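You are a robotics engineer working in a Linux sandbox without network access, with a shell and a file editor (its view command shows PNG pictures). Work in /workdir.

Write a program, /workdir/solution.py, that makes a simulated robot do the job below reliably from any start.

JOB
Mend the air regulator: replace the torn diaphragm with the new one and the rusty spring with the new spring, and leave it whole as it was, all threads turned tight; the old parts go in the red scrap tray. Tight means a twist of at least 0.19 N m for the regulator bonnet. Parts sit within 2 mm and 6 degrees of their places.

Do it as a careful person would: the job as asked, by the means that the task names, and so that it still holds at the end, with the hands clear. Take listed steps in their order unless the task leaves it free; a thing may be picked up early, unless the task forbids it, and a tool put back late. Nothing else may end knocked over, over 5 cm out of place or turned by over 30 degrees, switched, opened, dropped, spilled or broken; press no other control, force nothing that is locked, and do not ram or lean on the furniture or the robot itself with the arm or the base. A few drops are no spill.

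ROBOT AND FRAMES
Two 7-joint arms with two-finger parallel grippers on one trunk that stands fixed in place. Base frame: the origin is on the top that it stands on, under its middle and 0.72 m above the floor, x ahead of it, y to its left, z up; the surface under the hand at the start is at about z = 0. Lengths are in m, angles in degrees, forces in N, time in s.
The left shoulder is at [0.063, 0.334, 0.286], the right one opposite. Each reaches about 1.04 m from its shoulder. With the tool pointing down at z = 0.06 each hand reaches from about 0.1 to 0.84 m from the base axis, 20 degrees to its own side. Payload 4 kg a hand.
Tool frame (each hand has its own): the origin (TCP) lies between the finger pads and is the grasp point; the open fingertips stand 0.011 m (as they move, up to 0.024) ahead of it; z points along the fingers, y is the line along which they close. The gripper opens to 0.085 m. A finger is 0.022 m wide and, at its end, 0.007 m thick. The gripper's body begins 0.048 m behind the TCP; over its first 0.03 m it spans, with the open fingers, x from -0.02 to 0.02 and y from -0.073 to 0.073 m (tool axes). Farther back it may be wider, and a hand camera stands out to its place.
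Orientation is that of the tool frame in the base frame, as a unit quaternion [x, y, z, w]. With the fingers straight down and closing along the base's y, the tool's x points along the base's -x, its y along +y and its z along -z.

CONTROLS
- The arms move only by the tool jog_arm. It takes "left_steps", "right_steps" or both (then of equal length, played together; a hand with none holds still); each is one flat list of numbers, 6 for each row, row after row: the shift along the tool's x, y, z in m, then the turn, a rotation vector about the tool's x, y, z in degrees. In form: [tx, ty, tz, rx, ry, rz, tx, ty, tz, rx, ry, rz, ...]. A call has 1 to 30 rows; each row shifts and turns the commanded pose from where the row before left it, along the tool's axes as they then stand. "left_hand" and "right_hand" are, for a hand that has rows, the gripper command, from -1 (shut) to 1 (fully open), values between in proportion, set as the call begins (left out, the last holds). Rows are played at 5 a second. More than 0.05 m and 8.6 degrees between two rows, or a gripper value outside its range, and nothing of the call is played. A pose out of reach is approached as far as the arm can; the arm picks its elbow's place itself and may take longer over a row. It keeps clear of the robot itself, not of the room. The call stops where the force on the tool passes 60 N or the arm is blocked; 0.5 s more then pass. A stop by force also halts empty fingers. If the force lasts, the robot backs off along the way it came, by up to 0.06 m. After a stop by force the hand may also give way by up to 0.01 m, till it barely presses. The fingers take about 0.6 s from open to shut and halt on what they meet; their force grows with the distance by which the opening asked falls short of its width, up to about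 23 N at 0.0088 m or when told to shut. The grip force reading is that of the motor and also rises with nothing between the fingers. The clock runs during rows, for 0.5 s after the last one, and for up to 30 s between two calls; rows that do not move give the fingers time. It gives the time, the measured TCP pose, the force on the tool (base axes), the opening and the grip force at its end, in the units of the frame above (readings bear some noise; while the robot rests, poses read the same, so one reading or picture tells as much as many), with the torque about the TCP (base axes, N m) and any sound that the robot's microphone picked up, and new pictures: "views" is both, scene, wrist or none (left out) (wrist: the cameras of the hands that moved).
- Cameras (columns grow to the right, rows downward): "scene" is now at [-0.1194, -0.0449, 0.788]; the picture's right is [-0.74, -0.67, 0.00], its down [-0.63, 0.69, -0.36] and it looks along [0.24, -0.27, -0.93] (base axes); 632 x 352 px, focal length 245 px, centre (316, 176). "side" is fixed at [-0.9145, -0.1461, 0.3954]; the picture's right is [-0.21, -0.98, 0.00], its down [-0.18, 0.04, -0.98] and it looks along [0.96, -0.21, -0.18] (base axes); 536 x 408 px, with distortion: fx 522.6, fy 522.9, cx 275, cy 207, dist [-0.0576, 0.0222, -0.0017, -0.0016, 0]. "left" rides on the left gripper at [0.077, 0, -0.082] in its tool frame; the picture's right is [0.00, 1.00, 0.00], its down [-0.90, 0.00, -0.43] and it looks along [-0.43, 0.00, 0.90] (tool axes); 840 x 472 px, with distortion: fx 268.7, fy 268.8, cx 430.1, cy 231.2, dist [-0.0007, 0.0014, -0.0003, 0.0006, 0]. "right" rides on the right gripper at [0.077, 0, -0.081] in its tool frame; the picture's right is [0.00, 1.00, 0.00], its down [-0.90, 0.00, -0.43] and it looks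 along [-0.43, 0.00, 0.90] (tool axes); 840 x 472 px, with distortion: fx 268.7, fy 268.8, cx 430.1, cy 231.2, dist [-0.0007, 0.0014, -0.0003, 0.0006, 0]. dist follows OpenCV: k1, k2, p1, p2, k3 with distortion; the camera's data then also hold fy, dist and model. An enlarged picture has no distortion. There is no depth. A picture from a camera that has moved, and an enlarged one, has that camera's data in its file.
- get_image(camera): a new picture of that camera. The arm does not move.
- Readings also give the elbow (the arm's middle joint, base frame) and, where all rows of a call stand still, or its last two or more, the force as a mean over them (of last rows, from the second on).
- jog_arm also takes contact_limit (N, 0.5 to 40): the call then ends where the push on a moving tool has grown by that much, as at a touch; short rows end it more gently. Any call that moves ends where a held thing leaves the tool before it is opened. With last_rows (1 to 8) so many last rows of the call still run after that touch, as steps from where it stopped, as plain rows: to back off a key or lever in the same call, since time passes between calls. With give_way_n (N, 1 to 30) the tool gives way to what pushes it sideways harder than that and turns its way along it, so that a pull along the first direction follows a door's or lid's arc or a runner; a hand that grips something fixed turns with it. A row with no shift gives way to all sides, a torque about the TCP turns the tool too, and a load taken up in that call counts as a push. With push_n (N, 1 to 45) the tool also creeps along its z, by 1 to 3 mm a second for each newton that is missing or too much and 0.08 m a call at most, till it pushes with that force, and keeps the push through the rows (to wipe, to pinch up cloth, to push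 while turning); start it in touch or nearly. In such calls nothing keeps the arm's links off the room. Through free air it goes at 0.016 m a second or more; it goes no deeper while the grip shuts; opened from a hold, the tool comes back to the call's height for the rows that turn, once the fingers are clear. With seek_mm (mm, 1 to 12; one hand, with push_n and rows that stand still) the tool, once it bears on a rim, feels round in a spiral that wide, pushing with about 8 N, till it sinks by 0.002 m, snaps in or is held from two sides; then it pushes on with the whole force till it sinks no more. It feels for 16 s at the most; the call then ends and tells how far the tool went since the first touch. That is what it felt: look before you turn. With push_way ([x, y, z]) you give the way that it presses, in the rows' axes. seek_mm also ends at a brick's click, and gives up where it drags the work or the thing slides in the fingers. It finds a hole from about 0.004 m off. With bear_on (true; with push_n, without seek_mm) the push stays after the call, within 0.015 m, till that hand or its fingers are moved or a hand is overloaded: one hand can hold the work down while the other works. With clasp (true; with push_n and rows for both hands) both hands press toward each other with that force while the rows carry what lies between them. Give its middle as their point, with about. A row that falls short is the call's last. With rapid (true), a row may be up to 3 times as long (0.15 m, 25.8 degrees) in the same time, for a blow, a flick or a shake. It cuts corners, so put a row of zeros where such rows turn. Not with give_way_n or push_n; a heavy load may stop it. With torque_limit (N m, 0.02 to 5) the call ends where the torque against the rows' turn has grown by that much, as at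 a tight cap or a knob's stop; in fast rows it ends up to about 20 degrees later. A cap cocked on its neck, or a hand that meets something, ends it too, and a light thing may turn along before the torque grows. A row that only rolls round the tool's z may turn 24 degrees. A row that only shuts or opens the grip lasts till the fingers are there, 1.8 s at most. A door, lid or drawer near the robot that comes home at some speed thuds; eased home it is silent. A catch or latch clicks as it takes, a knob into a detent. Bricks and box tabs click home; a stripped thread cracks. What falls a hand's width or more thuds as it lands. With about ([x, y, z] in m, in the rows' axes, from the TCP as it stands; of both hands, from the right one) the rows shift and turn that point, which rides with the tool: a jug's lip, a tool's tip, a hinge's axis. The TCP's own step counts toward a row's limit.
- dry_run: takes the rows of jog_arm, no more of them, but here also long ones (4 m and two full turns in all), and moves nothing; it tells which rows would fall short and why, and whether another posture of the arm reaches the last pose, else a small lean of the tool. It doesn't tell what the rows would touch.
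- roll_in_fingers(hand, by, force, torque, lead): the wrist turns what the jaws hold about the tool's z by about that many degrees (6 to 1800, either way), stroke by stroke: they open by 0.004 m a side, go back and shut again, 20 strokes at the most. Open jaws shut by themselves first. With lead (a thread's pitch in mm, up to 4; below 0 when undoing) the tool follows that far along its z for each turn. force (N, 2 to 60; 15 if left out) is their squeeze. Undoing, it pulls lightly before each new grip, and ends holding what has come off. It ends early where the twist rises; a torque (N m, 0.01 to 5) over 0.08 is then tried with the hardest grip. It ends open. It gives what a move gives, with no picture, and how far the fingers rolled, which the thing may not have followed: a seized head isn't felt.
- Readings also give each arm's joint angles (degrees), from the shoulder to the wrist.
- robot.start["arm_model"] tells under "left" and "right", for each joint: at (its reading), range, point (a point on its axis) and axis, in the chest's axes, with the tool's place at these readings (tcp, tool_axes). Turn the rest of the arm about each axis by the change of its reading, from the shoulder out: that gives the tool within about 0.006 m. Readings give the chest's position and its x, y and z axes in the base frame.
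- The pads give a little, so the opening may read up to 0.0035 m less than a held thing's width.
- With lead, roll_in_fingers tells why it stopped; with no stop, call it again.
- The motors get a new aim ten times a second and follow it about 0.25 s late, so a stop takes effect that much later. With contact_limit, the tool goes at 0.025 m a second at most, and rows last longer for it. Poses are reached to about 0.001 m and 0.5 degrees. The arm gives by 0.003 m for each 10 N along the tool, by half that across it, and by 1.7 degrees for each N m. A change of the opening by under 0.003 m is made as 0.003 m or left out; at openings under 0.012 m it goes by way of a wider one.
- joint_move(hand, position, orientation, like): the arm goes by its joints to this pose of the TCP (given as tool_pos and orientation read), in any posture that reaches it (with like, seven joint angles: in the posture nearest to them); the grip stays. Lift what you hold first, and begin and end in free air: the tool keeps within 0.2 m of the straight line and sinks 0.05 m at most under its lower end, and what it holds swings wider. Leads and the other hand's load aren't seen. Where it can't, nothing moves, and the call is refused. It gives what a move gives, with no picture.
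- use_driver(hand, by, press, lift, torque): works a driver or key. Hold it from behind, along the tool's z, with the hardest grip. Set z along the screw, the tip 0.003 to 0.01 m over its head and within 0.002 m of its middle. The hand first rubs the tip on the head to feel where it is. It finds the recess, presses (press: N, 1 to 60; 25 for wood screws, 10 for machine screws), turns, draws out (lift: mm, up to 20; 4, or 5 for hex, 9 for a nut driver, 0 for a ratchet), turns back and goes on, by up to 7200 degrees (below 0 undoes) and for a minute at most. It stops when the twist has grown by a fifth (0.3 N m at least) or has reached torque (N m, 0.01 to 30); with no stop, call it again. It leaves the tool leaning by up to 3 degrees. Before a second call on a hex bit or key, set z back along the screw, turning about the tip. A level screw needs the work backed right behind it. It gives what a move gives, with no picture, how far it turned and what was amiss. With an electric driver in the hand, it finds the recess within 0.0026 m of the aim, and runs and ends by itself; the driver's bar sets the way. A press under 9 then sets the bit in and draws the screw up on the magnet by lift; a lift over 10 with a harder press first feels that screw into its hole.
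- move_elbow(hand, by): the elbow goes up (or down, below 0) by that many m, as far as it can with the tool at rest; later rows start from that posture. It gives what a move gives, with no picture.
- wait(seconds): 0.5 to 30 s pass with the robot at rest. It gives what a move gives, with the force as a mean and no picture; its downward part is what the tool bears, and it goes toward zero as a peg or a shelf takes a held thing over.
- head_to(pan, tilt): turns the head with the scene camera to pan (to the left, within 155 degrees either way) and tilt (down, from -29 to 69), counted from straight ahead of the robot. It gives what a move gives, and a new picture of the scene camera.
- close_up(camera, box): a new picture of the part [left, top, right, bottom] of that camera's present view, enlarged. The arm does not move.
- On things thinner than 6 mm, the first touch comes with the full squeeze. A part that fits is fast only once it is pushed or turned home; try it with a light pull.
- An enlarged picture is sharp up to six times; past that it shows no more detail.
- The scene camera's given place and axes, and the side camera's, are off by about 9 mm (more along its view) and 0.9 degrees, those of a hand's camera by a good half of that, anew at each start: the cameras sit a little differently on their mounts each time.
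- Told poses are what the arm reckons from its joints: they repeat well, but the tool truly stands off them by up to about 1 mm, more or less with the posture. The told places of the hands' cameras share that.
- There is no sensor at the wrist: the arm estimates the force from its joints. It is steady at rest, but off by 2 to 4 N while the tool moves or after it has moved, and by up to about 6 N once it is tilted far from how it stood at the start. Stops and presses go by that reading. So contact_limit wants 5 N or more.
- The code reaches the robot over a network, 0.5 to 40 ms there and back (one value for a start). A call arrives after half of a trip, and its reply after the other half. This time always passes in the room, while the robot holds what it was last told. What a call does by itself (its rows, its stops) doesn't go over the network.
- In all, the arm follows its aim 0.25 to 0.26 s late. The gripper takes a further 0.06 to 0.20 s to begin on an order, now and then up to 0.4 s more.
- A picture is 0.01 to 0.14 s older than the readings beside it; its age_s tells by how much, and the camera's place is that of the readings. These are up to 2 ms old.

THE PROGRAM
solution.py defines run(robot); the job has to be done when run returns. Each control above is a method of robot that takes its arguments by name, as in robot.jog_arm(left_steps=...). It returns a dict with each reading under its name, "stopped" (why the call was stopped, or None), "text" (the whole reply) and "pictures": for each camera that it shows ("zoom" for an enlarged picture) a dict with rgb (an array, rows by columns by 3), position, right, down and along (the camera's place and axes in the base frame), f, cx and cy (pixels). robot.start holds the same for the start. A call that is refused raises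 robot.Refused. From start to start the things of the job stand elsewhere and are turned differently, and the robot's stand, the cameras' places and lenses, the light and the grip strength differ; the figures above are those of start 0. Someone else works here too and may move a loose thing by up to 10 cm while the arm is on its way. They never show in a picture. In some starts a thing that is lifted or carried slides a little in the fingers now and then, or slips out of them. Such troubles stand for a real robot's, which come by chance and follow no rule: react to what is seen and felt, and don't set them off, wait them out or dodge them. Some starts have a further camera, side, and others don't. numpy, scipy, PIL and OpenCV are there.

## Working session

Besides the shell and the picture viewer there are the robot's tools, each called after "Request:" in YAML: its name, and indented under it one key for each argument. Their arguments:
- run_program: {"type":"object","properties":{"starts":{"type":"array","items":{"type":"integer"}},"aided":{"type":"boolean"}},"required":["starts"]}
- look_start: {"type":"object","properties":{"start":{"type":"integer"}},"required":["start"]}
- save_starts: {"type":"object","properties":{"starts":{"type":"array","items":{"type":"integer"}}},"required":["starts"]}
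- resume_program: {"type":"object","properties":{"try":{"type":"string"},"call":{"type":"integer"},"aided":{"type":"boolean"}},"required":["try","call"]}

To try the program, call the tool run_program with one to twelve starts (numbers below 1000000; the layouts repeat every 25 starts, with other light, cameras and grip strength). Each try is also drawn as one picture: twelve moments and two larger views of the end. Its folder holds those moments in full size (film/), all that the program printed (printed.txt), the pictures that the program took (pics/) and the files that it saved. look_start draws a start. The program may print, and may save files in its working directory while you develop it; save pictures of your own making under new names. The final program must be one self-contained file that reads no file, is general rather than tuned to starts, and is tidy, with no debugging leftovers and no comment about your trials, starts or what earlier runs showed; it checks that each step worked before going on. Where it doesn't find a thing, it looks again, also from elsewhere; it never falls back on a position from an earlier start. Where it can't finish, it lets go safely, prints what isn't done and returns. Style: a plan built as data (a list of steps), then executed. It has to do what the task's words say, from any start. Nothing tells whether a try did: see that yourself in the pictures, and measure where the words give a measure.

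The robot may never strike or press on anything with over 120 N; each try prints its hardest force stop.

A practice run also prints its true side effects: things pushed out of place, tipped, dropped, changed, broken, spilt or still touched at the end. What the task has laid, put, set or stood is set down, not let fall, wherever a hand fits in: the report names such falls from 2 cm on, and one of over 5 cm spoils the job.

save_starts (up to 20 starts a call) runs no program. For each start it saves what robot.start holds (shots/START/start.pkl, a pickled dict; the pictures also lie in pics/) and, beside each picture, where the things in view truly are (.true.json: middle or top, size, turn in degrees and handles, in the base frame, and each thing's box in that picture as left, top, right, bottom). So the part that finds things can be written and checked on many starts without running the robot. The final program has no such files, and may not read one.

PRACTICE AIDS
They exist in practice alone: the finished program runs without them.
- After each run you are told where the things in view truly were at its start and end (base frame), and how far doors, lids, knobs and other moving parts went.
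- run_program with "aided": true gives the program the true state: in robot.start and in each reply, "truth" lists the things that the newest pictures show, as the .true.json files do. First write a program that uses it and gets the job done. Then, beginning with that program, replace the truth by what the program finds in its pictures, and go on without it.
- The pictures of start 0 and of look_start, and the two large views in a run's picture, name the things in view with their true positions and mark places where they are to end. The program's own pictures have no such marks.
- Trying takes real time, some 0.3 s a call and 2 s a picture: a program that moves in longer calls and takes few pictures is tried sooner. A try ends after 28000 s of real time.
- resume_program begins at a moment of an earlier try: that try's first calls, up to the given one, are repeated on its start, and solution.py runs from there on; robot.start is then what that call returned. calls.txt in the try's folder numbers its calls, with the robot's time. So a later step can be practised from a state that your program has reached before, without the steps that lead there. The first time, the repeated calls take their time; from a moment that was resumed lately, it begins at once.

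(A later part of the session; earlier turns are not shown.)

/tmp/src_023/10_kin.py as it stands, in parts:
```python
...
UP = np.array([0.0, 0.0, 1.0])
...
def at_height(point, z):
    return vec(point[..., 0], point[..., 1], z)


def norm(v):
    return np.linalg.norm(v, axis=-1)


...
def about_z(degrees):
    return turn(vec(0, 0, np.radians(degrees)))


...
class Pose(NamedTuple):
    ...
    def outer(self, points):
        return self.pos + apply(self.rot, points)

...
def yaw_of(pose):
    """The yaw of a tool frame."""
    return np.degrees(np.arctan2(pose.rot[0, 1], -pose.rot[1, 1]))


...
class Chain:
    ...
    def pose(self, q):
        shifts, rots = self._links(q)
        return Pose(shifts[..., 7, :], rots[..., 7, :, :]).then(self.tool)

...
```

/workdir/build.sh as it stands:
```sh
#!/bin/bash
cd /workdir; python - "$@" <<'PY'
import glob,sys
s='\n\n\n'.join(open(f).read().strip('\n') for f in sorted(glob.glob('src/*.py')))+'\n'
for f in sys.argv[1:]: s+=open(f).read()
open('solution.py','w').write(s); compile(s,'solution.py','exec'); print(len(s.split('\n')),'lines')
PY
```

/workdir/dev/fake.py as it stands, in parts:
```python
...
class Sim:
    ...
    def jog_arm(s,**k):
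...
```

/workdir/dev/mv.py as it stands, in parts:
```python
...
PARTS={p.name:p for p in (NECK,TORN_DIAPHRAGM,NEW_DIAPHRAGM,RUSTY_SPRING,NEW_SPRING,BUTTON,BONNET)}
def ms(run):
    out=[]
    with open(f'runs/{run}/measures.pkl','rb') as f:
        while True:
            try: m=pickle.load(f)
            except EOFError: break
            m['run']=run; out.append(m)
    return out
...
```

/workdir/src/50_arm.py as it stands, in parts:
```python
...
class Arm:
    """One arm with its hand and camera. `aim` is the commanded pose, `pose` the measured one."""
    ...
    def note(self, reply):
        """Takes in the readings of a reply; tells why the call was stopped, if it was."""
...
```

```bash
cd /workdir && awk '/Done: lay the spring b/{f=1} f' runs/028_start31/printed.txt | head -22 | cut -c1-270; echo; awk '/Done: lay the bonnet/{f=1} f' runs/028_start30/printed.txt | head -34 | grep -v AFTER| cut -c1-230
```

```text
Done: lay the spring button aside.
  CHOOSE rusty spring left mark=0.66 tilt=20
  #123 215.8 jog_a l n1 {'left_hand': -0.256} p=[ 0.2573 -0.308   0.0815] yaw=-9.6 tilt=9.3 F=[-0.8, 0.4, -1.4] T=[-0.23, -0.22, 0.12] w=0.0328 g=0.0
  #124 216.8 joint r n1 {} p=[ 0.5868 -0.1998  0.4444] yaw=-153.3 tilt=33.7 F=[-1.0, 2.8, -0.7] T=[-0.31, -0.31, -0.21] w=0.0505 g=0.2 q=[11.7, 8.4, 4.6, 81.6, -13.3, 58.4, -156.9]
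  #125 219.6 joint l n1 {} p=[ 0.0989 -0.2073  0.1574] yaw=9.8 tilt=20.0 F=[-0.7, 0.8, -0.6] T=[-0.15, -0.19, 0.18] w=0.0328 g=0.1 q=[73.7, 39.7, -1.2, 81.3, -21.7, 62.7, -73.8]
  M11 rusty spring sup=0.52 ok pos=[ 0.0945 -0.2092  0.0672] tilt=0.0 moved=[-1.3 -1.3  0.2] err=[-0.5 -0.2  0.2] truth=[0.095, -0.209, 0.084] z[0.067, 0.101] yaw-45.0 tilt0 @221 cpu=1.8
  #128 223.2 jog_a l n1 {} p=[ 0.0981 -0.2084  0.1471] yaw=9.7 tilt=20.1 F=[-1.3, 1.1, 0.0] T=[-0.25, -0.12, 0.28] w=0.0328 g=0.1
  #129 225.3 jog_a l n8 {'contact_limit': 10} p=[ 0.0981 -0.2085  0.1068] yaw=9.8 tilt=20.1 F=[-0.4, 0.3, -0.6] T=[-0.26, -0.16, 0.29] w=0.0328 g=0.0
  #130 226.2 jog_a l n1 {'left_hand': -1.0} p=[ 0.0981 -0.2083  0.1066] yaw=9.8 tilt=20.1 F=[-0.4, 0.1, -0.8] T=[-0.18, -0.12, 0.28] w=0.0213 g=27.0
  #131 227.9 jog_a l n6 {'contact_limit': 7} p=[ 0.098  -0.2087  0.1191] yaw=9.8 tilt=20.1 F=[0.5, -0.6, -1.1] T=[-0.09, 0.09, -0.12] w=0.02 g=26.9
  #132 230.0 jog_a l n8 {} p=[ 0.0984 -0.2085  0.1573] yaw=9.8 tilt=20.0 F=[-1.9, 1.6, -1.9] T=[-0.34, -0.28, 0.2] w=0.02 g=26.4
  #133 230.8 joint r n1 {} p=[ 0.5868 -0.1998  0.4444] yaw=-153.3 tilt=33.7 F=[-0.9, 2.9, -0.6] T=[-0.32, -0.27, -0.22] w=0.0505 g=0.1 q=[11.7, 8.4, 4.6, 81.6, -13.3, 58.4, -156.9]
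  #134 232.3 joint l n1 {} p=[ 0.2031 -0.2871  0.2388] yaw=30.0 tilt=16.4 F=[-0.8, 0.1, -1.1] T=[-0.42, -0.12, 0.42] w=0.02 g=26.5 q=[72.7, 33.5, 3.7, 77.9, -19.9, 50.3, -87.1]
  #135 236.0 joint l n1 {} p=[ 0.3122 -0.4249  0.0929] yaw=79.6 tilt=20.3 F=[1.3, 1.3, -1.4] T=[-0.53, 0.14, 0.31] w=0.02 g=26.7 q=[67.3, 69.3, 0.5, 30.0, -12.7, 64.0, -142.9]
  M12 rusty spring HELD sup=0.30 ok pos=[ 0.3132 -0.4209  0.0516] tilt=7.2 moved=[ 1.6  7.7 -2.2] err=[1.8 9.1 9.4] truth=[0.312, -0.428, 0.059] z[0.042, 0.076] yaw11.0 tilt0 @237 cpu=2.6
  #138 240.5 jog_a l n2 {} p=[ 0.3094 -0.4327  0.0873] yaw=79.7 tilt=15.6 F=[0.1, 1.0, -0.5] T=[-0.26, 0.0, 0.31] w=0.02 g=27.3 left hand out of reach, approached as far as the arm can: row 2 (row 2: joint 4 at its end (1 is at the shoulder); short by 0.006 m and 2.0 de
  #139 242.4 jog_a l n7 {'contact_limit': 10} p=[ 0.3094 -0.4345  0.0557] yaw=79.7 tilt=15.8 F=[0.2, 0.2, 1.9] T=[-0.51, 0.1, 0.24] w=0.02 g=26.6
  #140 243.2 jog_a l n1 {} p=[ 0.3097 -0.4355  0.0556] yaw=79.7 tilt=15.8 F=[-0.4, 2.3, 4.6] T=[-0.41, 0.08, 0.16] w=0.02 g=26.5
Trouble while trying to scrap the rusty spring: the left arm did not follow.
  AFTER new diaphragm [0.164, -0.334, 0.009] z[0.0, 0.018] yaw120.0 tilt0 @243
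  AFTER new spring [0.133, -0.155, 0.017] z[0.0, 0.034] yaw180.0 tilt0 @243
  AFTER regulator bonnet [-0.104, -0.148, 0.037] z[0.0, 0.074] yaw114.0 tilt0 @243

Done: lay the bonnet aside.
  CHOOSE spring button left mark=0.78 tilt=10
  #100 198.0 jog_a l n1 {'left_hand': -0.245} p=[-0.0814 -0.129   0.1273] yaw=-10.1 tilt=20.1 F=[1.4, 0.9, -0.5] T=[-0.12, 0.07, 0.14] w=0.0328 g=0.1
  #101 200.1 joint l n1 {} p=[ 0.242  -0.1534  0.2518] yaw=28.8 tilt=4.7 F=[1.7, 0.4, -1.5] T=[-0.08, 0.12, 0.05] w=0.0328 g=0.1 q=[66.2, 30.3, -0.3, 76.2, -4.7, 73.2, -94.0]
  #102 201.6 joint l n1 {} p=[ 0.0974 -0.2078  0.1771] yaw=20.1 tilt=10.0 F=[1.2, 0.1, -0.4] T=[0.0, -0.06, 0.21] w=0.0328 g=0.0 q=[80.4, 36.0, 0.2, 81.4, -11.3, 61.2, -95.1]
  M9 spring button sup=0.42 ok pos=[ 0.0951 -0.2086  0.095 ] tilt=0.0 moved=[-0.3  0.1  0. ] err=[0.1 0.4 0. ] truth=[0.095, -0.209, 0.103] z[0.095, 0.111] yaw-45.0 tilt0 @203 cpu=0.3
  #105 203.7 jog_a l n1 {} p=[ 0.0978 -0.2075  0.1677] yaw=20.2 tilt=10.0 F=[1.9, -0.2, -0.2] T=[0.09, 0.21, 0.1] w=0.0328 g=0.0
  #106 206.1 jog_a l n9 {'contact_limit': 10} p=[ 0.0976 -0.2075  0.1272] yaw=20.2 tilt=10.0 F=[1.5, 0.3, -0.5] T=[0.01, 0.03, 0.16] w=0.0328 g=0.0
  #107 207.2 jog_a l n1 {'left_hand': -1.0} p=[ 0.0977 -0.2076  0.1274] yaw=20.2 tilt=10.0 F=[1.5, 0.2, -0.2] T=[0.02, 0.04, 0.16] w=0.022 g=33.7
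  #108 209.1 jog_a l n7 {'contact_limit': 7} p=[ 0.0978 -0.2074  0.1392] yaw=20.2 tilt=10.0 F=[1.6, -0.1, -0.4] T=[0.01, 0.12, -0.14] w=0.022 g=33.7
  #109 211.2 jog_a l n8 {} p=[ 0.0977 -0.2074  0.1783] yaw=20.2 tilt=9.9 F=[0.1, -0.3, -0.6] T=[0.15, -0.08, -0.09] w=0.022 g=33.8
  #110 216.2 joint l n1 {} p=[0.0996 0.0931 0.183 ] yaw=37.8 tilt=24.9 F=[0.1, 0.6, -0.1] T=[-0.01, -0.32, -0.04] w=0.022 g=33.9 q=[47.5, 1.7, 0.0, 138.8, -34.7, 47.3, -59.7]
  WILD [135.15425781512155, 22.551953612927495, -1.1807731492647102, 142.1058382503141, 16.628669784890562, 34.95492829623052, 20.2081571026704]
  #111 219.0 joint l n1 {} p=[0.0356 0.1469 0.1365] yaw=-28.4 tilt=23.4 F=[1.0, -0.2, -0.8] T=[0.15, -0.04, 0.17] w=0.0 g=27.3 q=[70.1, 13.6, 0.5, 137.3, -21.6, 48.7, -23.8] STOP stopped (left hand): the held thing left the tool; 
Trouble while trying to lay the spring button aside: the spring button slipped in the fingers.
  #112 220.2 jog_a l n1 {'left_hand': -0.245} p=[0.0357 0.1469 0.1364] yaw=-28.4 tilt=23.4 F=[0.9, 0.2, -0.9] T=[0.12, -0.03, 0.16] w=0.032 g=0.1
  CHOOSE spring button right mark=0.89 tilt=-0
  #116 221.8 jog_a r n1 {'right_hand': -0.245} p=[ 0.5174 -0.116   0.409 ] yaw=-130.2 tilt=18.5 F=[1.6, -1.7, -1.4] T=[0.27, 0.14, 0.24] w=0.032 g=0.2
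  #117 227.8 joint l n1 {} p=[0.2557 0.1613 0.3702] yaw=65.0 tilt=-24.0 F=[-0.1, -1.3, -1.1] T=[0.12, -0.24, 0.05] w=0.032 g=0.0 q=[68.6, 0.8, 5.7, 99.0, 18.7, 95.2, -128.6]
  #118 232.0 joint r n1 {} p=[ 0.2954 -0.0841  0.2608] yaw=-14.5 tilt=-23.6 F=[0.3, -1.8, -1.7] T=[0.42, -0.1, 0.07] w=0.032 g=0.1 q=[63.2, 4.3, -4.2, 116.5, 27.9, 58.9, -96.3]
  #119 235.1 joint r n1 {} p=[0.0258 0.1511 0.0808] yaw=-50.1 tilt=-0.2 F=[0.6, -1.0, -0.1] T=[0.12, 0.01, 0.03] w=0.032 g=0.1 q=[94.3, 38.6, 0.4, 96.9, -0.1, 44.6, -143.8]
  M10 spring button sup=0.04 NO pos=[0.0234 0.1528 0.0001] tilt=0.0 moved=[-2.9  1.5  0.1] err=[48.4 30.8  0.1] truth=[-0.025, 0.122, 0.008] z[0.0, 0.016] yaw-91.0 tilt180 @236 cpu=0.3
  #122 238.2 joint l n1 {} p=[0.2556 0.1614 0.37  ] yaw=65.0 tilt=-24.0 F=[-0.3, -1.3, -1.2] T=[0.13, -0.27, 0.03] w=0.032 g=0.1 q=[68.6, 0.8, 5.6, 99.0, 18.7, 95.2, -128.6]
  #123 240.5 joint r n1 {} p=[0.0572 0.1497 0.2311] yaw=-63.2 tilt=-4.5 F=[-1.8, -0.3, -0.2] T=[-0.04, -0.06, -0.08] w=0.032 g=0.1 q=[91.4, 29.7, 0.2, 81.2, 1.8, 73.3, -154.9]
  M11 spring button sup=0.19 NO pos=[-0.0257  0.1222 -0.    ] tilt=0.0 moved=[-0.4  0.6 -0. ] err=[-0.7  0.2 -0. ] truth=[-0.025, 0.122, 0.008] z[0.0, 0.016] yaw-91.0 tilt180 @240 cpu=0.3
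  M12 spring button sup=0.13 NO pos=[0.0045 0.033  0.    ] tilt=0.0 moved=[-2.1 -2.8  0. ] err=[ 29.5 -89.    0. ] truth=[-0.025, 0.122, 0.008] z[0.0, 0.016] yaw-91.0 tilt180 @240 cpu=0.3
```

```bash
cd /workdir && grep -h -A1 WILD runs/028_start{29,32,35,38}/printed.txt | sed -E 's/([0-9]\.[0-9])[0-9]{5,}/\1/g; s/F=.*g=//' | cut -c1-200; awk '/Done: locate the new sp/{f=1} f' runs/028_start38/printed.txt | head -24 | grep -v AFTER | sed -E 's/([0-9]\.[0-9])[0-9]{5,}/\1/g; s/F=.*g=//' | cut -c1-200; grep "joint" runs/028_start38/printed.txt | head -6 | sed 's/F=.*g=//'
```

```text
  WILD [94.5, -2.8, 0.0, 122.8, 17.1, 51.6, -64.6]
  #13 25.3 joint l n1 {} p=[0.1058 0.024  0.2519] yaw=-39.8 tilt=-16.3 0.1 q=[82.9, -2.5, -11.1, 122.5, 16.4, 51.6, -63.5]
--
  WILD [-53.5, -0.0, 0.0, 126.3, 9.8, 49.8, -66.4]
  #33 68.2 joint l n1 {} p=[0.1924 0.5751 0.2147] yaw=113.7 tilt=-8.5 0.1 q=[-38.2, -0.6, 15.6, 126.9, 9.7, 49.7, -66.0]
--
  WILD [-27.6, 3.0, 0.0, 118.9, 3.3, 54.1, -37.1]
  #12 21.7 joint r n1 {} p=[ 0.3281 -0.4851  0.2311] yaw=-63.0 tilt=-4.7 0.0 q=[-17.1, 2.8, 11.0, 119.3, 2.6, 54.2, -36.4]
--
  WILD [-6.6, 0.7, 0.0, 121.4, 4.7, 55.3, -58.8]
  #12 19.7 joint r n1 {} p=[ 0.341  -0.3827  0.2306] yaw=-62.7 tilt=-4.5 0.0 q=[19.4, 0.1, 26.5, 122.1, 4.5, 55.4, -58.1]
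Done: locate the new spring.
Done: choose where the idle arm waits.
  CHOOSE regulator bonnet left mark=0.50 tilt=20
  #20 31.5 jog_a l n1 {'left_hand': 0.042} p=[ 0.4576 -0.0433  0.4015] yaw=179.9 tilt=-0.0 0.2
  REFUSED joint_move it found no way there; nothing moved [46.0, 7.5, 0.0, 72.4, 2.5, 98.8, -64.0]
  #21 34.5 joint r n1 {} p=[ 0.1972 -0.0305  0.3444] yaw=-30.6 tilt=-7.9 0.0 q=[69.3, 6.5, -2.5, 93.3, 7.1, 85.8, -103.1]
  REFUSED joint_move it found no way there; nothing moved [46.0, 7.5, 0.0, 72.4, 2.5, 98.8, -64.0]
  #22 36.3 joint r n1 {} p=[ 0.2638 -0.0402  0.3959] yaw=-24.9 tilt=-4.5 0.0 q=[60.4, 6.9, 1.8, 83.0, 4.6, 92.2, -83.3]
  REFUSED joint_move it found no way there; nothing moved [46.0, 7.5, 0.0, 72.4, 2.5, 98.8, -64.0]
  #23 37.5 joint r n1 {} p=[ 0.2967 -0.0527  0.4224] yaw=-22.0 tilt=-3.4 0.1 q=[55.8, 7.0, 4.0, 77.9, 3.2, 95.3, -73.5]
  REFUSED joint_move it found no way there; nothing moved [46.0, 7.5, 0.0, 72.4, 2.5, 98.8, -64.0]
Trouble while trying to unscrew the bonnet: it found no way there; nothing moved.
  CHOOSE regulator bonnet left mark=0.50 tilt=20
  #27 39.0 jog_a l n1 {'left_hand': 0.042} p=[ 0.4576 -0.0433  0.4015] yaw=179.9 tilt=-0.0 0.1
  REFUSED joint_move it found no way there; nothing moved [16.7, 11.0, 0.0, 82.1, 9.7, 56.0, -18.6]
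  REFUSED joint_move it found no way there; nothing moved [36.2, 9.0, 2.0, 80.0, 6.4, 75.6, -46.0]
  REFUSED joint_move it found no way there; nothing moved [46.0, 8.0, 3.0, 78.9, 4.8, 85.4, -59.7]
  REFUSED joint_move it found no way there; nothing moved [50.9, 7.5, 3.5, 78.4, 4.0, 90.3, -66.6]
Trouble while trying to unscrew the bonnet: it found no way there; nothing moved.
  #8 12.0 joint r n1 {} p=[ 0.1668 -0.159   0.2401] yaw=-57.2 tilt=-18.1 0.0 q=[80.5, -0.8, 3.0, 124.0, 13.6, 70.2, -140.8]
  #9 13.5 joint r n1 {} p=[ 0.098  -0.0775  0.2517] yaw=-39.9 tilt=-16.4 0.0 q=[89.1, 5.2, -6.7, 114.6, 12.7, 72.5, -140.8]
  #12 19.7 joint r n1 {} p=[ 0.341  -0.3827  0.2306] yaw=-62.7 tilt=-4.5 0.0 q=[19.4, 0.1, 26.5, 122.1, 4.5, 55.4, -58.1]
  #14 25.5 joint r n1 {} p=[ 0.0836 -0.075   0.2518] yaw=-39.8 tilt=-16.2 0.1 q=[92.2, 5.7, -5.9, 114.0, 11.9, 73.0, -142.7]
  REFUSED joint_move it found no way there; nothing moved [46.04310971114333, 7.544486631495886, 0.0, 72.40958250507492, 2.5559876379967648, 98.82968798841398, -64.00344503422963]
  #21 34.5 joint r n1 {} p=[ 0.1972 -0.0305  0.3444] yaw=-30.6 tilt=-7.9 0.0 q=[69.3, 6.5, -2.5, 93.3, 7.1, 85.8, -103.1]
```

```bash
cd /workdir && cat > dev/t_held.py <<'EOF'
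exec(open('/workdir/dev/mv.py').read().split("if __name__")[0])
for d in sorted(sum([glob.glob(f'runs/{r}_start*') for r in sys.argv[1:]],[])):
    prev=None
    for m in ms(d[5:]):
        if m['held']==m['part']:
            t=m['truth'][m['part']]; sh=PARTS[m['part']].shape; c=at_height(np.array(t.get('centre') or t['top']),np.mean(t['foot_top_z']))
            g=Pose(*m['guess']); f=Pose(*m['found']); R=about_z(yaw_of(Pose(*m['pose']))).T
            dg=R@(c-g.outer(UP*sh.height/2))*1000; df=R@(c-f.outer(UP*sh.height/2))*1000
            if prev!=m['part'] and (norm(dg)>2.5 or m['support']<.22 or norm(df)>2): print(d[5:],m['n'],m['part'],'truth-guess',dg.round(1),'truth-found',df.round(1),'tilt',t['tilt'],f"sup {m['support']:.2f} w={m['width']}")
            prev=m['part']
        elif not m['held']: prev=None
EOF
python dev/t_held.py 023 028; grep -B12 -A14 "slipped" runs/028_start32/printed.txt | grep -v AFTER | sed -E 's/F=.*w=/w=/' | cut -c1-200
```

```text
023_start39 39 regulator bonnet truth-guess [ 1.1  0.4 -3.5] truth-found [-0.4  0.4 -0.7] tilt 0 sup 0.54 w=0.034
023_start45 11 regulator bonnet truth-guess [ -1.3   0.7 -14. ] truth-found [-0.5  0.8 -0.4] tilt 0 sup 0.46 w=0.0337
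023_start45 35 spring button truth-guess [1.  1.1 0.1] truth-found [1.7 1.2 0.2] tilt 0 sup 0.44 w=0.0218
023_start9 13 rusty spring truth-guess [3.3 0.5 0.4] truth-found [ 0.4  0.5 -0.5] tilt 1 sup 0.45 w=0.0202
023_start9 16 torn diaphragm truth-guess [-0.7 -0.3 -4. ] truth-found [-0.5 -0.2 -0.4] tilt 1 sup 0.57 w=0.0137
023_start9 24 new spring truth-guess [0.9 0.2 1. ] truth-found [ 1.6 -0.   2.5] tilt 0 sup 0.30 w=0.0212
028_start28 10 rusty spring truth-guess [ 0.6  0.7 -2.5] truth-found [ 0.7  0.8 -0.1] tilt 1 sup 0.49 w=0.02
028_start31 12 rusty spring truth-guess [  0.6  -0.3 -11.7] truth-found [-9.3  0.1 -9.4] tilt 0 sup 0.30 w=0.02
028_start32 11 regulator bonnet truth-guess [-0.2 -0.1  2.7] truth-found [-0.1 -0.2  0.6] tilt 1 sup 0.45 w=0.0344
028_start33 37 regulator bonnet truth-guess [ 0.2  0.  -9.1] truth-found [-0.2 -0.  -0.8] tilt 0 sup 0.51 w=0.0337
028_start34 27 new spring truth-guess [ 1.  -0.1  0.5] truth-found [ 2.2 -0.4  1.4] tilt 1 sup 0.31 w=0.0201
028_start36 22 new spring truth-guess [ 0.6 -0.6  0.4] truth-found [ 1.7 -0.7  2. ] tilt 0 sup 0.35 w=0.0217
  #85 172.3 jog_a r n1 {'right_hand': 0.042} p=[0.1312 0.166  0.1174] yaw=-129.8 tilt=0.0 w=0.0444 g=0.2
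  #86 175.2 jog_a r n12 {} p=[0.131  0.1656 0.1178] yaw=133.8 tilt=-0.0 w=0.0444 g=0.0
  #87 176.8 jog_a r n1 {'right_hand': -1.0} p=[0.1303 0.1649 0.1176] yaw=134.0 tilt=-0.2 w=0.0344 g=22.0
  #88 179.8 jog_a r n12 {} p=[0.1306 0.1654 0.1178] yaw=-129.9 tilt=-0.4 w=0.0344 g=21.8
  #89 180.7 jog_a r n1 {'right_hand': 0.042} p=[0.1308 0.1659 0.1183] yaw=-130.0 tilt=-0.0 w=0.0448 g=0.1
  #90 183.9 jog_a r n13 {} p=[0.131  0.1659 0.1179] yaw=133.7 tilt=-0.2 w=0.0448 g=0.2
  #91 185.3 jog_a r n1 {'right_hand': -1.0} p=[0.1307 0.1659 0.1175] yaw=134.0 tilt=-0.1 w=0.0348 g=21.3
  #92 188.2 jog_a r n12 {} p=[0.1303 0.1652 0.1177] yaw=-129.9 tilt=-0.3 w=0.0348 g=21.7
  #93 189.1 jog_a r n1 {'right_hand': 0.042} p=[0.1315 0.166  0.1188] yaw=-129.8 tilt=0.0 w=0.0444 g=0.0
  #94 190.5 jog_a r n1 {'right_hand': -1.0} p=[0.1314 0.1659 0.1188] yaw=-129.8 tilt=0.0 w=0.0348 g=21.8
  #95 192.4 jog_a r n7 {'contact_limit': 7} p=[0.1312 0.166  0.1303] yaw=-129.8 tilt=0.0 w=0.0348 g=21.2
  #96 194.7 jog_a r n12 {} p=[0.131  0.1655 0.1762] yaw=-129.8 tilt=0.1 w=0.0181 g=2.7 STOP stopped in row 10 (right hand): the held thing left the tool; the commanded pose is now the measured
Trouble while trying to unscrew the bonnet: the regulator bonnet slipped in the fingers.
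  #97 196.9 jog_a r n22 {'contact_limit': 5} p=[0.1308 0.1656 0.1593] yaw=-129.8 tilt=0.0 w=0.0 g=11.5 STOP stopped in row 8 (right hand): the force on the tool changed by as much as was asked; the co
  #98 198.0 jog_a r n1 {'right_hand': 0.042} p=[0.1308 0.1656 0.1592] yaw=-129.8 tilt=0.0 w=0.044 g=0.0
  CHOOSE regulator bonnet right mark=0.98 tilt=-0
  #102 199.7 jog_a r n1 {'right_hand': 0.042} p=[0.1308 0.1656 0.1593] yaw=-129.8 tilt=0.0 w=0.044 g=0.0
  #103 200.8 joint r n1 {} p=[0.1297 0.1658 0.1808] yaw=-129.8 tilt=0.1 w=0.044 g=0.1 q=[79.5, 32.4, -3.7, 86.5, 2.1, 61.1, 146.7]
  M10 regulator bonnet sup=0.43 ok pos=[0.1314 0.1666 0.059 ] tilt=0.0 moved=[1.7 1.4 2. ] err=[ 1.4  1.6 -3. ] truth=[0.13, 0.165, 0.099] z[0.062, 0.136] yaw-114.0 tilt0 @202 cpu=0.3
  #106 203.1 jog_a r n2 {} p=[0.1311 0.1664 0.1691] yaw=-129.8 tilt=0.0 w=0.044 g=0.1
  #107 205.8 jog_a r n11 {'contact_limit': 10} p=[0.1312 0.1662 0.1149] yaw=-129.8 tilt=0.0 w=0.044 g=0.1
  #108 207.2 jog_a r n1 {'right_hand': -1.0} p=[0.1314 0.1661 0.115 ] yaw=-129.8 tilt=0.0 w=0.0337 g=21.6
--
  #272 455.6 jog_a r n1 {'right_hand': 0.042} p=[0.13   0.1623 0.175 ] yaw=80.2 tilt=-0.4 w=0.0448 g=0.0
  #273 456.6 joint l n1 {} p=[0.0722 0.6244 0.2463] yaw=165.9 tilt=3.2 w=0.0237 g=0.0 q=[-88.0, 3.1, 3.3, 115.6, -3.7, 62.4, -72.7]
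  #274 458.2 joint r n1 {} p=[0.0116 0.1022 0.2303] yaw=106.0 tilt=-5.5 w=0.0448 g=0.1 q=[93.6, 17.8, -2.7, 100.3, 0.0, 56.4, 9.9]
  #275 460.5 joint r n1 {} p=[-0.0106  0.1855  0.1236] yaw=140.2 tilt=-0.0 w=0.0448 g=0.0 q=[96.4, 38.8, -2.1, 86.3, 1.6, 54.9, 41.2]
  M37 regulator bonnet sup=0.48 ok pos=[-0.0099  0.1847 -0.0002] tilt=0.0 moved=[ 0.2 -0.9 -0.1] err=[ 1.1 -0.3 -0.2] truth=[-0.011, 0.185, 0.037] z[0.0, 0.074] yaw-11.0 tilt0 @462 cpu=0.3
  #278 462.7 jog_a r n2 {} p=[-0.0097  0.1844  0.11  ] yaw=140.1 tilt=-0.0 w=0.0448 g=0.0
  #279 465.4 jog_a r n11 {'contact_limit': 10} p=[-0.0095  0.1845  0.0554] yaw=140.1 tilt=-0.0 w=0.0448 g=0.0
  #280 467.1 jog_a r n1 {'right_hand': -1.0} p=[-0.0096  0.1845  0.0556] yaw=140.1 tilt=0.0 w=0.0348 g=21.6
  #281 469.0 jog_a r n7 {'contact_limit': 7} p=[-0.0094  0.1844  0.0678] yaw=140.1 tilt=-0.0 w=0.0348 g=21.7
  #282 471.9 jog_a r n12 {} p=[-0.0094  0.1847  0.1245] yaw=140.1 tilt=-0.1 w=0.0348 g=22.3
  #283 472.8 joint l n1 {} p=[0.0722 0.6243 0.2463] yaw=165.9 tilt=3.2 w=0.0237 g=0.0 q=[-88.0, 3.1, 3.3, 115.6, -3.7, 62.4, -72.7]
  #284 474.8 joint r n1 {} p=[0.039  0.1039 0.2588] yaw=146.1 tilt=-4.6 w=0.0 g=16.4 q=[87.6, 17.8, -3.2, 94.6, -3.0, 64.7, 56.8] STOP stopped (right hand): the held thing left the tool; the commanded
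Trouble while trying to screw the bonnet on tight: the regulator bonnet slipped in the fingers.
  #285 475.9 jog_a r n1 {'right_hand': 0.042} p=[0.0383 0.1041 0.2573] yaw=146.1 tilt=-4.6 w=0.0448 g=0.1
  CHOOSE regulator bonnet right mark=0.95 tilt=-0
  #289 477.1 jog_a r n1 {'right_hand': 0.042} p=[0.0383 0.1042 0.2574] yaw=146.1 tilt=-4.6 w=0.0448 g=0.1
  #290 478.0 joint l n1 {} p=[0.0722 0.6243 0.2463] yaw=165.9 tilt=3.2 w=0.0237 g=0.1 q=[-88.0, 3.1, 3.3, 115.6, -3.7, 62.4, -72.7]
  #291 481.4 joint r n1 {} p=[0.0351 0.1072 0.1238] yaw=100.1 tilt=0.3 w=0.0448 g=0.1 q=[93.4, 30.1, 0.3, 103.4, 0.1, 46.7, 6.9]
  M38 regulator bonnet sup=0.15 NO pos=[0.0426 0.1059 0.0001] tilt=0.0 moved=[ 7.5 -1.   0.1] err=[-9.4 -2.1  0.1] truth=[0.052, 0.108, 0.037] z[0.0, 0.074] yaw58.0 tilt0 @482 cpu=0.4
```

```bash
cd /workdir && awk '/Done: fit the new dia/{f=1} f' runs/028_start36/printed.txt | head -34 | cut -c1-235 | sed 's/jog_a //; s/STOP stopped.*/STOP/'; python dev/mv.py 028_start36:21,22 028_start34:27 028_start31:12
```

```text
Done: fit the new diaphragm.
  CHOOSE new spring left mark=0.99 tilt=-0
  #196 331.9 l n1 {'left_hand': -0.256} p=[ 0.1293 -0.1841  0.1435] yaw=-29.9 tilt=0.2 F=[0.8, -1.0, -1.3] T=[0.16, 0.14, 0.07] w=0.0315 g=0.1
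  #197 332.7 joint r n1 {} p=[ 0.1048 -0.6095  0.173 ] yaw=161.6 tilt=-10.4 F=[-1.4, 0.1, 1.2] T=[0.08, -0.12, -0.1] w=0.05 g=0.1 q=[-68.0, 11.9, 4.6, 122.5, 9.6, 52.0, -132.1]
  #198 333.9 joint l n1 {} p=[ 0.2178 -0.2074  0.0875] yaw=-20.0 tilt=0.2 F=[-0.5, -0.8, 0.1] T=[0.14, 0.0, 0.01] w=0.0315 g=0.1 q=[73.3, 46.0, -0.1, 79.1, -0.2, 54.8, -53.2]
  M21 new spring sup=0.33 ok pos=[ 0.217  -0.2054  0.0001] tilt=0.0 moved=[-0.8  2.1  0.2] err=[-1.   0.6  0.1] truth=[0.218, -0.206, 0.017] z[0.0, 0.034] yaw-24.0 tilt0 @335 cpu=2.3
  #201 338.3 l n2 {} p=[ 0.2168 -0.2049  0.0776] yaw=-20.0 tilt=-0.0 F=[-0.3, -1.8, 0.1] T=[0.23, -0.03, 0.18] w=0.0315 g=0.0
  #202 340.6 l n9 {'contact_limit': 10} p=[ 0.2173 -0.2053  0.0374] yaw=-20.0 tilt=-0.0 F=[0.7, 0.1, -0.2] T=[0.12, 0.13, 0.08] w=0.0315 g=0.1
  #203 341.8 l n1 {'left_hand': -1.0} p=[ 0.2173 -0.2053  0.0377] yaw=-20.0 tilt=-0.0 F=[0.7, -0.1, 0.1] T=[0.11, 0.13, 0.07] w=0.0217 g=38.1
  #204 343.7 l n7 {'contact_limit': 7} p=[ 0.2174 -0.2053  0.0501] yaw=-20.0 tilt=-0.0 F=[0.5, -0.2, -0.9] T=[0.06, 0.22, 0.01] w=0.0217 g=37.3
  #205 345.9 l n8 {} p=[ 0.2174 -0.2049  0.0884] yaw=-20.0 tilt=-0.0 F=[2.0, -0.8, -1.2] T=[0.13, 0.39, -0.01] w=0.0217 g=37.8
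  #206 346.7 joint r n1 {} p=[ 0.1048 -0.6095  0.173 ] yaw=161.6 tilt=-10.4 F=[-1.4, 0.1, 1.1] T=[0.09, -0.11, -0.1] w=0.05 g=0.1 q=[-68.0, 11.9, 4.6, 122.5, 9.6, 52.0, -132.1]
  #207 348.5 joint l n1 {} p=[ 0.3698 -0.1464  0.219 ] yaw=-10.8 tilt=-14.3 F=[0.5, -1.3, -0.6] T=[0.06, 0.16, 0.19] w=0.0217 g=37.2 q=[63.1, 32.9, 0.1, 79.6, 13.1, 59.4, -58.0]
  #208 350.8 joint l n1 {} p=[ 0.1311 -0.1843  0.1542] yaw=-29.9 tilt=-0.1 F=[0.6, -1.1, -0.1] T=[0.06, 0.21, 0.03] w=0.0217 g=37.2 q=[81.6, 36.2, -0.6, 84.7, 0.4, 58.9, -52.4]
  M22 new spring HELD sup=0.35 ok pos=[ 0.1304 -0.1839  0.1151] tilt=1.9 moved=[-0.4  0.3 -1.6] err=[-1.1  1.4 -2. ] truth=[0.131, -0.185, 0.134] z[0.117, 0.151] yaw-34.0 tilt0 @352 cpu=2.1
  M23 new diaphragm sup=0.54 ok pos=[ 0.1299 -0.1843  0.0639] tilt=0.0 moved=[ 0.1 -0.2 -0.1] err=[-0.1  0.7  0.9] truth=[0.13, -0.185, 0.072] z[0.063, 0.081] yaw-165.0 tilt0 @352 cpu=0.3
  #212 355.9 l n1 {} p=[ 0.1315 -0.1857  0.1473] yaw=-29.9 tilt=1.7 F=[0.0, -0.6, 0.5] T=[0.06, 0.03, 0.09] w=0.0217 g=37.8
  #213 357.2 l n4 {'contact_limit': 10} p=[ 0.1319 -0.1857  0.1275] yaw=-29.9 tilt=1.7 F=[0.3, -0.5, -0.4] T=[0.17, 0.07, 0.16] w=0.0217 g=38.4
  #214 357.9 l n1 {} p=[ 0.1319 -0.1848  0.1249] yaw=-29.9 tilt=1.7 F=[-0.1, -1.4, -0.6] T=[0.26, -0.03, 0.01] w=0.0217 g=37.6
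  #215 361.2 l n23 {'contact_limit': 5} p=[ 0.1314 -0.1856  0.1165] yaw=-29.9 tilt=1.8 F=[-0.6, -1.4, -0.4] T=[0.32, 0.21, 0.1] w=0.0217 g=37.4 STOP
  left 0.0095
  #216 362.9 l n6 {} p=[ 0.1316 -0.1853  0.167 ] yaw=-29.9 tilt=1.7 F=[0.0, -1.6, -1.3] T=[0.19, 0.22, 0.06] w=0.0217 g=38.1
  M24 new spring HELD sup=0.34 ok pos=[ 0.1299 -0.1842  0.1275] tilt=0.7 moved=[-0.1 -0.  -0.4] err=[-1.3  0.9 -2. ] truth=[0.131, -0.185, 0.146] z[0.129, 0.164] yaw-34.0 tilt2 @363 cpu=2.2
  #218 366.1 joint r n1 {} p=[ 0.1048 -0.6095  0.173 ] yaw=161.6 tilt=-10.4 F=[-1.2, 0.1, 1.2] T=[0.08, -0.09, -0.09] w=0.05 g=0.0 q=[-68.0, 11.9, 4.6, 122.5, 9.6, 52.0, -132.1]
  #219 366.9 joint l n1 {} p=[ 0.1316 -0.1859  0.1568] yaw=-29.9 tilt=2.4 F=[0.2, -1.1, -1.2] T=[0.18, 0.14, 0.15] w=0.0217 g=37.6 q=[79.9, 37.4, -1.7, 82.0, -0.9, 62.2, -51.0]
  M25 new spring HELD sup=0.35 ok pos=[ 0.1295 -0.1844  0.1177] tilt=0.3 moved=[-0.1  0.   0.5] err=[-1.4  1.6 -0.8] truth=[0.131, -0.186, 0.136] z[0.118, 0.153] yaw-34.0 tilt2 @368 cpu=2.2
  M26 new diaphragm sup=0.53 ok pos=[ 0.1298 -0.1843  0.064 ] tilt=0.0 moved=[-0.1 -0.   0. ] err=[-0.2  0.7  1. ] truth=[0.13, -0.185, 0.072] z[0.063, 0.081] yaw-165.0 tilt0 @368 cpu=0.4
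  #223 371.3 l n1 {} p=[ 0.1317 -0.1852  0.1471] yaw=-29.9 tilt=2.4 F=[-0.1, -1.2, -0.8] T=[0.26, 0.12, 0.14] w=0.0217 g=37.7
  #224 372.7 l n4 {'contact_limit': 10} p=[ 0.1317 -0.1852  0.1276] yaw=-29.9 tilt=2.4 F=[0.1, -0.8, -0.4] T=[0.2, 0.11, 0.17] w=0.0217 g=37.6
  #225 373.4 l n1 {} p=[ 0.1317 -0.1855  0.1248] yaw=-29.9 tilt=2.4 F=[0.2, -1.0, -1.5] T=[0.07, 0.09, 0.11] w=0.0217 g=38.2
  #226 376.3 l n22 {'contact_limit': 5} p=[ 0.1319 -0.1857  0.1168] yaw=-29.9 tilt=2.4 F=[0.4, -0.8, 0.1] T=[0.16, 0.19, 0.12] w=0.0217 g=38.3 STOP
  left 0.0098
  #227 377.8 l n5 {} p=[ 0.1319 -0.1856  0.1675] yaw=-29.9 tilt=2.4 F=[-0.6, -0.9, -2.2] T=[0.12, -0.05, 0.05] w=0.0217 g=37.8
  M27 new spring HELD sup=0.36 ok pos=[ 0.1299 -0.1843  0.1281] tilt=0.1 moved=[ 0.2 -0.1 -0.4] err=[-2.1  1.7 -1.4] truth=[0.132, -0.186, 0.147] z[0.129, 0.164] yaw-34.0 tilt2 @378 cpu=2.1
```

View /tmp/m.png

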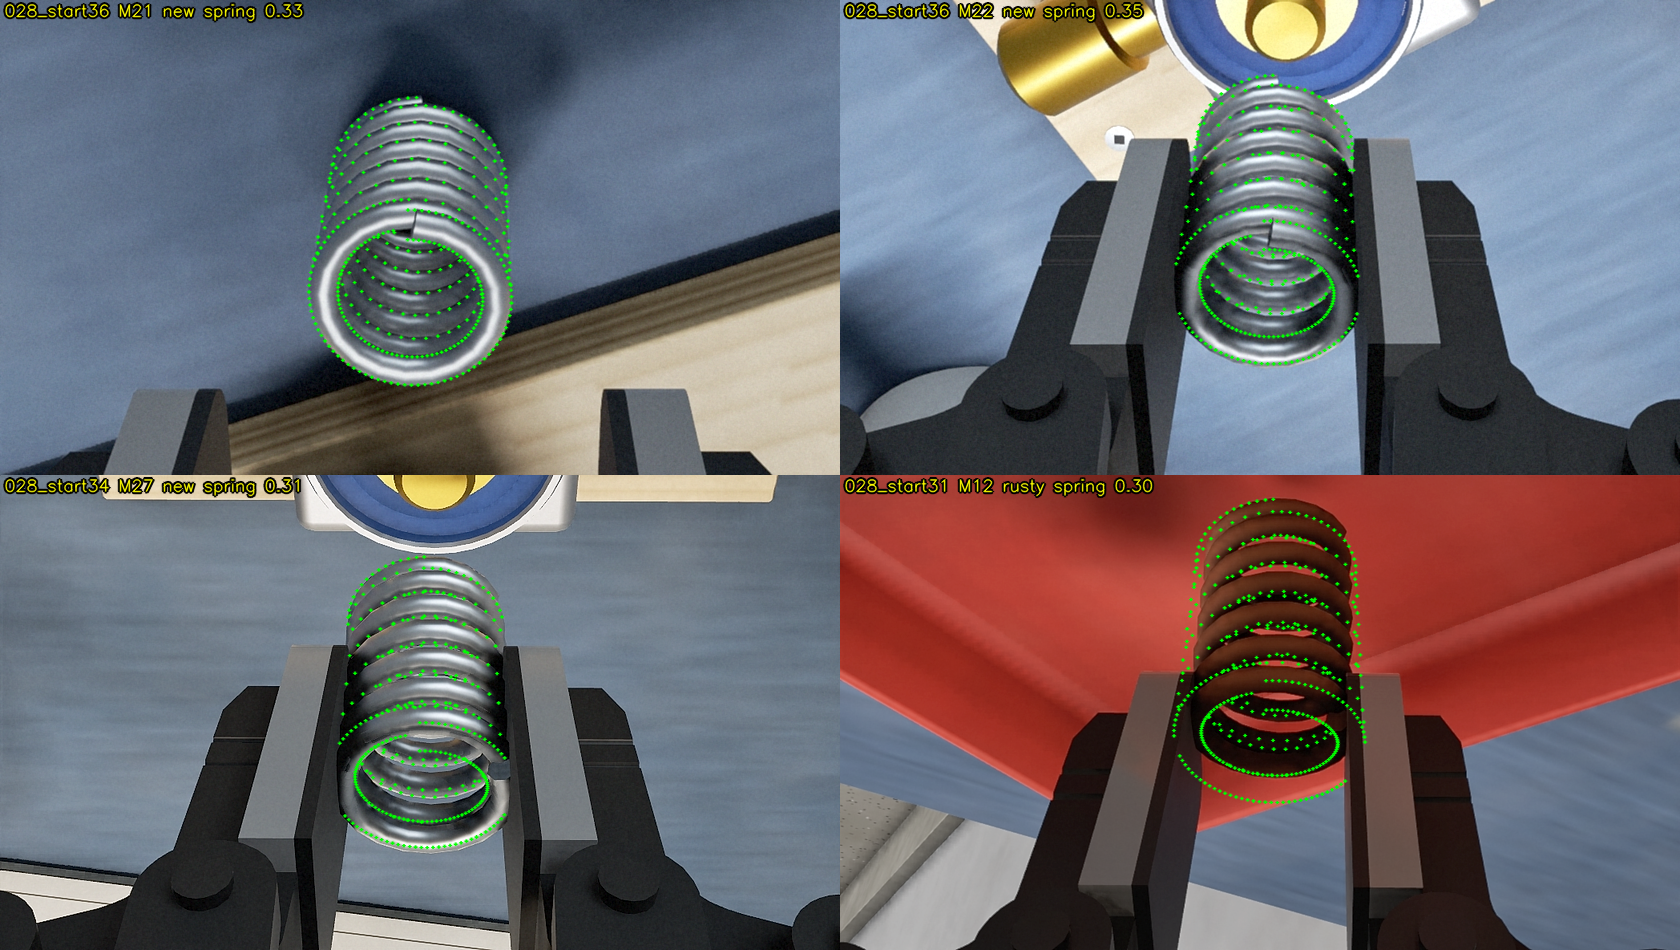

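```bash
cd /workdir && awk '/Done: scrap the torn/{f=1} f' runs/028_start35/printed.txt | grep -B9 -m2 "  left" | cut -c1-235 | sed 's/jog_a //; s/STOP stopped.*/STOP/'; cat > dev/x_seek.py <<'EOF'


def run(robot):
    np.set_printoptions(precision=4, suppress=True, linewidth=220)
    st = dict(robot.start)
    arm = Arm.__new__(Arm); arm.robot = robot; arm.hand = "left"; arm.held = None; arm.note(st); arm.aim = arm.pose
    def truth():
        r = robot.get_image(camera="left")
        return [(t["name"], t["centre"] if "centre" in t else t["top"], t.get("foot_top_z"), t.get("tilt")) for t in r["truth"] if t["name"].startswith("new")]
    print(arm.pose.pos, truth())
    for i in range(2):
        r = robot.jog_arm(left_steps=[0] * 6 * ROWS, push_n=PUSH, seek_mm=SEEK, push_way=(-arm.pose.rot[2]).tolist())
        arm.note(r)
        extra = [l for l in r['text'].split('\n') if not l.startswith(('left_', 'right_', 'chest', 'head', 'time_s', 'truth')) and 'joints allow' not in l and l.strip()]
        print(r['time_s'] - st['time_s'], arm.pose.pos, r['left_wrist_force'], r['stopped'], extra, truth())
    print(" " * 2100)
ROWS, PUSH, SEEK = 10, 8, 3
EOF
./build.sh dev/x_seek.py
```

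```text
  #183 353.5 joint r n1 {} p=[ 0.5722 -0.176   0.4277] yaw=-121.2 tilt=28.9 F=[-1.1, -1.6, 0.7] T=[0.17, 0.02, 0.06] w=0.0244 g=0.0 q=[5.3, 16.5, 2.9, 71.8, -25.2, 75.7, -121.0]
  #184 357.3 joint l n1 {} p=[ 0.196  -0.0275  0.2198] yaw=-26.6 tilt=-12.1 F=[-3.2, -2.4, -1.6] T=[0.29, -0.41, -0.03] w=0.0141 g=36.7 q=[75.2, 10.8, -1.6, 113.4, 13.0, 48.9, -58.2]
  #185 359.8 joint l n1 {} p=[ 0.0958 -0.2076  0.145 ] yaw=19.9 tilt=9.9 F=[-2.2, 0.3, -1.4] T=[-0.04, -0.32, -0.02] w=0.0141 g=36.4 q=[80.3, 38.1, -0.3, 84.0, -11.4, 56.5, -94.3]
  M24 new diaphragm HELD sup=0.57 ok pos=[ 0.0947 -0.2081  0.1132] tilt=0.1 moved=[0.1 0.1 0.3] err=[-0.3 -0.1  0.2] truth=[0.095, -0.208, 0.122] z[0.113, 0.131] yaw-4.0 tilt0 @361 cpu=0.4
  M25 regulator's neck sup=0.53 ok pos=[ 0.0952 -0.2087  0.0558] tilt=0.0 moved=[ 0.5 -0.8 -0.2] err=[ 0.2  0.3 -0.2] truth= cpu=0.4
  #189 362.7 l n2 {} p=[ 0.0958 -0.2079  0.1343] yaw=19.8 tilt=9.9 F=[-2.3, -1.5, 0.0] T=[0.14, -0.17, 0.06] w=0.0141 g=36.3
  #190 364.5 l n6 {'contact_limit': 10} p=[ 0.0962 -0.2077  0.1061] yaw=19.8 tilt=9.9 F=[-1.7, -0.5, 2.3] T=[0.1, -0.22, 0.06] w=0.0141 g=37.1
  #191 365.2 l n1 {} p=[ 0.0962 -0.208   0.104 ] yaw=19.8 tilt=9.9 F=[-1.4, -0.9, 2.4] T=[0.11, -0.22, 0.12] w=0.0141 g=37.5
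  #192 367.6 l n14 {'contact_limit': 5} p=[ 0.0964 -0.2082  0.0987] yaw=19.8 tilt=9.8 F=[-1.6, -0.1, 1.1] T=[-0.06, -0.25, 0.1] w=0.0141 g=36.8 STOP
  left 0.0040
--
  M26 new diaphragm HELD sup=0.58 ok pos=[ 0.0957 -0.2088  0.1176] tilt=0.1 moved=[0. 0. 0.] err=[-0.3  0.2  0.6] truth=[0.096, -0.209, 0.126] z[0.117, 0.135] yaw-4.0 tilt0 @369 cpu=0.4
  #195 370.6 joint r n1 {} p=[ 0.5722 -0.176   0.4277] yaw=-121.2 tilt=28.9 F=[-1.0, -1.5, 0.7] T=[0.17, 0.03, 0.05] w=0.0244 g=0.2 q=[5.3, 16.5, 2.9, 71.8, -25.2, 75.7, -121.0]
  #196 371.4 joint l n1 {} p=[ 0.0959 -0.2082  0.1444] yaw=19.8 tilt=9.8 F=[-0.1, -2.9, -0.4] T=[0.35, -0.03, -0.04] w=0.0141 g=36.5 q=[80.4, 38.2, -0.3, 83.9, -11.4, 56.5, -94.2]
  M27 new diaphragm HELD sup=0.58 ok pos=[ 0.0948 -0.209   0.1128] tilt=0.2 moved=[-0. -0. -0.] err=[-0.1  0.   0.3] truth=[0.095, -0.209, 0.121] z[0.112, 0.131] yaw-4.0 tilt0 @372 cpu=0.3
  M28 regulator's neck sup=0.54 ok pos=[ 0.0951 -0.2089  0.0558] tilt=0.0 moved=[-0.1 -0.2  0.1] err=[ 0.1  0.1 -0.2] truth= cpu=0.4
  #200 374.3 l n2 {} p=[ 0.0961 -0.2087  0.1346] yaw=19.8 tilt=9.9 F=[-0.3, -3.1, 1.2] T=[0.41, 0.06, -0.08] w=0.0141 g=37.1
  #201 376.0 l n6 {'contact_limit': 10} p=[ 0.0958 -0.2081  0.1063] yaw=19.8 tilt=9.9 F=[-1.0, -1.3, 1.1] T=[0.14, -0.19, 0.12] w=0.0141 g=36.3
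  #202 376.8 l n1 {} p=[ 0.097  -0.208   0.1031] yaw=19.9 tilt=9.9 F=[-1.3, -2.0, 1.6] T=[0.18, -0.2, 0.06] w=0.0141 g=36.5
  #203 378.9 l n13 {'contact_limit': 5} p=[ 0.0968 -0.2083  0.0992] yaw=19.8 tilt=9.8 F=[-0.8, -1.3, 2.6] T=[0.15, -0.16, 0.01] w=0.0141 g=36.5 STOP
  left 0.0045
1410 lines
```

Request:
resume_program:
  try: "028_start36"
  call: 215
  aided: true

```text
start 36: the program ran to its end; ended at 382 s after 5 calls; force stops 0; side effects: rg spring is still touched; picture: runs/029_start36/film.png
truly, at the start (base frame, m): new diaphragm middle [0.153, -0.029, 0.009], turned 175.0 degrees; new spring middle [0.218, -0.206, 0.017], turned -24.0 degrees; regulator bonnet middle [0.13, -0.185, 0.094], turned 90.0 degrees; scrap top [0.155, 0.146, 0.004], turned 67.0 degrees
truly, at the end (base frame, m): new diaphragm middle [0.13, -0.185, 0.072], turned -157.0 degrees; new spring middle [0.131, -0.185, 0.084], turned -38.0 degrees; spring button middle [0.231, -0.345, 0.008], turned 130.0 degrees; regulator bonnet middle [0.25, -0.025, 0.037], turned -65.0 degrees; torn diaphragm middle [0.138, 0.156, 0.013], turned 60.0 degrees; rusty spring middle [0.193, 0.132, 0.021], turned 70.0 degrees; scrap top [0.155, 0.146, 0.004], turned 67.0 degrees; regulator leaflet middle [-0.19, -0.177, 0.133], turned 92.0 degrees; red scrap tray middle [0.155, 0.146, 0.015], turned 67.0 degrees
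 pose is now the measured one'] [('new diaphragm', [0.13, -0.185, 0.072], [0.063, 0.081], 0), ('new spring', [0.131, -0.185, 0.084], [0.067, 0.101], 2)]
20.5 [ 0.1312 -0.1848  0.1044] [-2.4, 0.1, 7.2] None ['the left tool went since the first touch: [0.0004, 0.0001, -0.0005]'] [('new diaphragm', [0.13, -0.185, 0.072], [0.063, 0.081], 0), ('new spring', [0.131, -0.185, 0.084], [0.067, 0.101], 0)]
```

```bash
cd /workdir && cat runs/029_start36/printed.txt | cut -c1-900
```

```text
[ 0.1313 -0.1854  0.1168] [('new diaphragm', [0.13, -0.185, 0.072], [0.063, 0.081], 0), ('new spring', [0.131, -0.186, 0.096], [0.079, 0.113], 2)]
3.3000000000000114 [ 0.1309 -0.1848  0.1049] [-1.2, -1.3, 0.1] stopped in row 10 (left hand): it sank and bears again, or is held from two sides; the commanded pose is now the measured one ['the left tool went since the first touch: [-0.0003, 0.0007, -0.0116]', 'stopped in row 10 (left hand): it sank and bears again, or is held from two sides; the commanded pose is now the measured one'] [('new diaphragm', [0.13, -0.185, 0.072], [0.063, 0.081], 0), ('new spring', [0.131, -0.185, 0.084], [0.067, 0.101], 2)]
20.5 [ 0.1312 -0.1848  0.1044] [-2.4, 0.1, 7.2] None ['the left tool went since the first touch: [0.0004, 0.0001, -0.0005]'] [('new diaphragm', [0.13, -0.185, 0.072], [0.063, 0.081], 0), ('new spring', [0.131, -0.185, 0.084], [0.067, 0.101], 0)]
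                                                                                                                                                                                                                                                                                                                                                                                                                                                                                                                                                                                                                                                                                                                                                                                                                                                                                                                                    
```

Request:
resume_program:
  try: "028_start35"
  call: 192
  aided: true

```text
start 35: the program ran to its end; ended at 393 s after 5 calls; force stops 0; side effects: rg diaphragm is still touched; picture: runs/030_start35/film.png
truly, at the start (base frame, m): new diaphragm middle [0.055, -0.096, 0.009], turned -113.0 degrees; new spring middle [0.271, -0.337, 0.017], turned 97.0 degrees; regulator bonnet middle [0.095, -0.209, 0.094], turned -45.0 degrees; scrap top [0.299, -0.492, 0.004], turned -18.0 degrees; regulator leaflet middle [0.407, -0.053, 0.133], turned -46.0 degrees; red scrap tray middle [0.299, -0.492, 0.015], turned -18.0 degrees
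truly, at the end (base frame, m): new diaphragm middle [0.096, -0.208, 0.072], turned -5.0 degrees; new spring middle [0.271, -0.337, 0.017], turned 97.0 degrees; regulator bonnet middle [-0.105, -0.149, 0.037], turned 115.0 degrees; torn diaphragm middle [0.294, -0.511, 0.013], turned -55.0 degrees; rusty spring middle [0.314, -0.455, 0.021], turned -15.0 degrees; scrap top [0.299, -0.492, 0.004], turned -18.0 degrees; regulator leaflet middle [0.407, -0.053, 0.133], turned -46.0 degrees; red scrap tray middle [0.299, -0.492, 0.015], turned -18.0 degrees
rs again, or is held from two sides; the commanded pose is now the measured one ['the left tool went since the first touch: [0.0002, 0.001, 0.0004]', 'stopped in row 10 (left hand): it sank and bears again, or is held from two sides; the commanded pose is now the measured one'] [('new diaphragm', [0.096, -0.208, 0.072], [0.063, 0.082], 1), ('new spring', [0.271, -0.337, 0.017], [0.0, 0.034], 0)]
```

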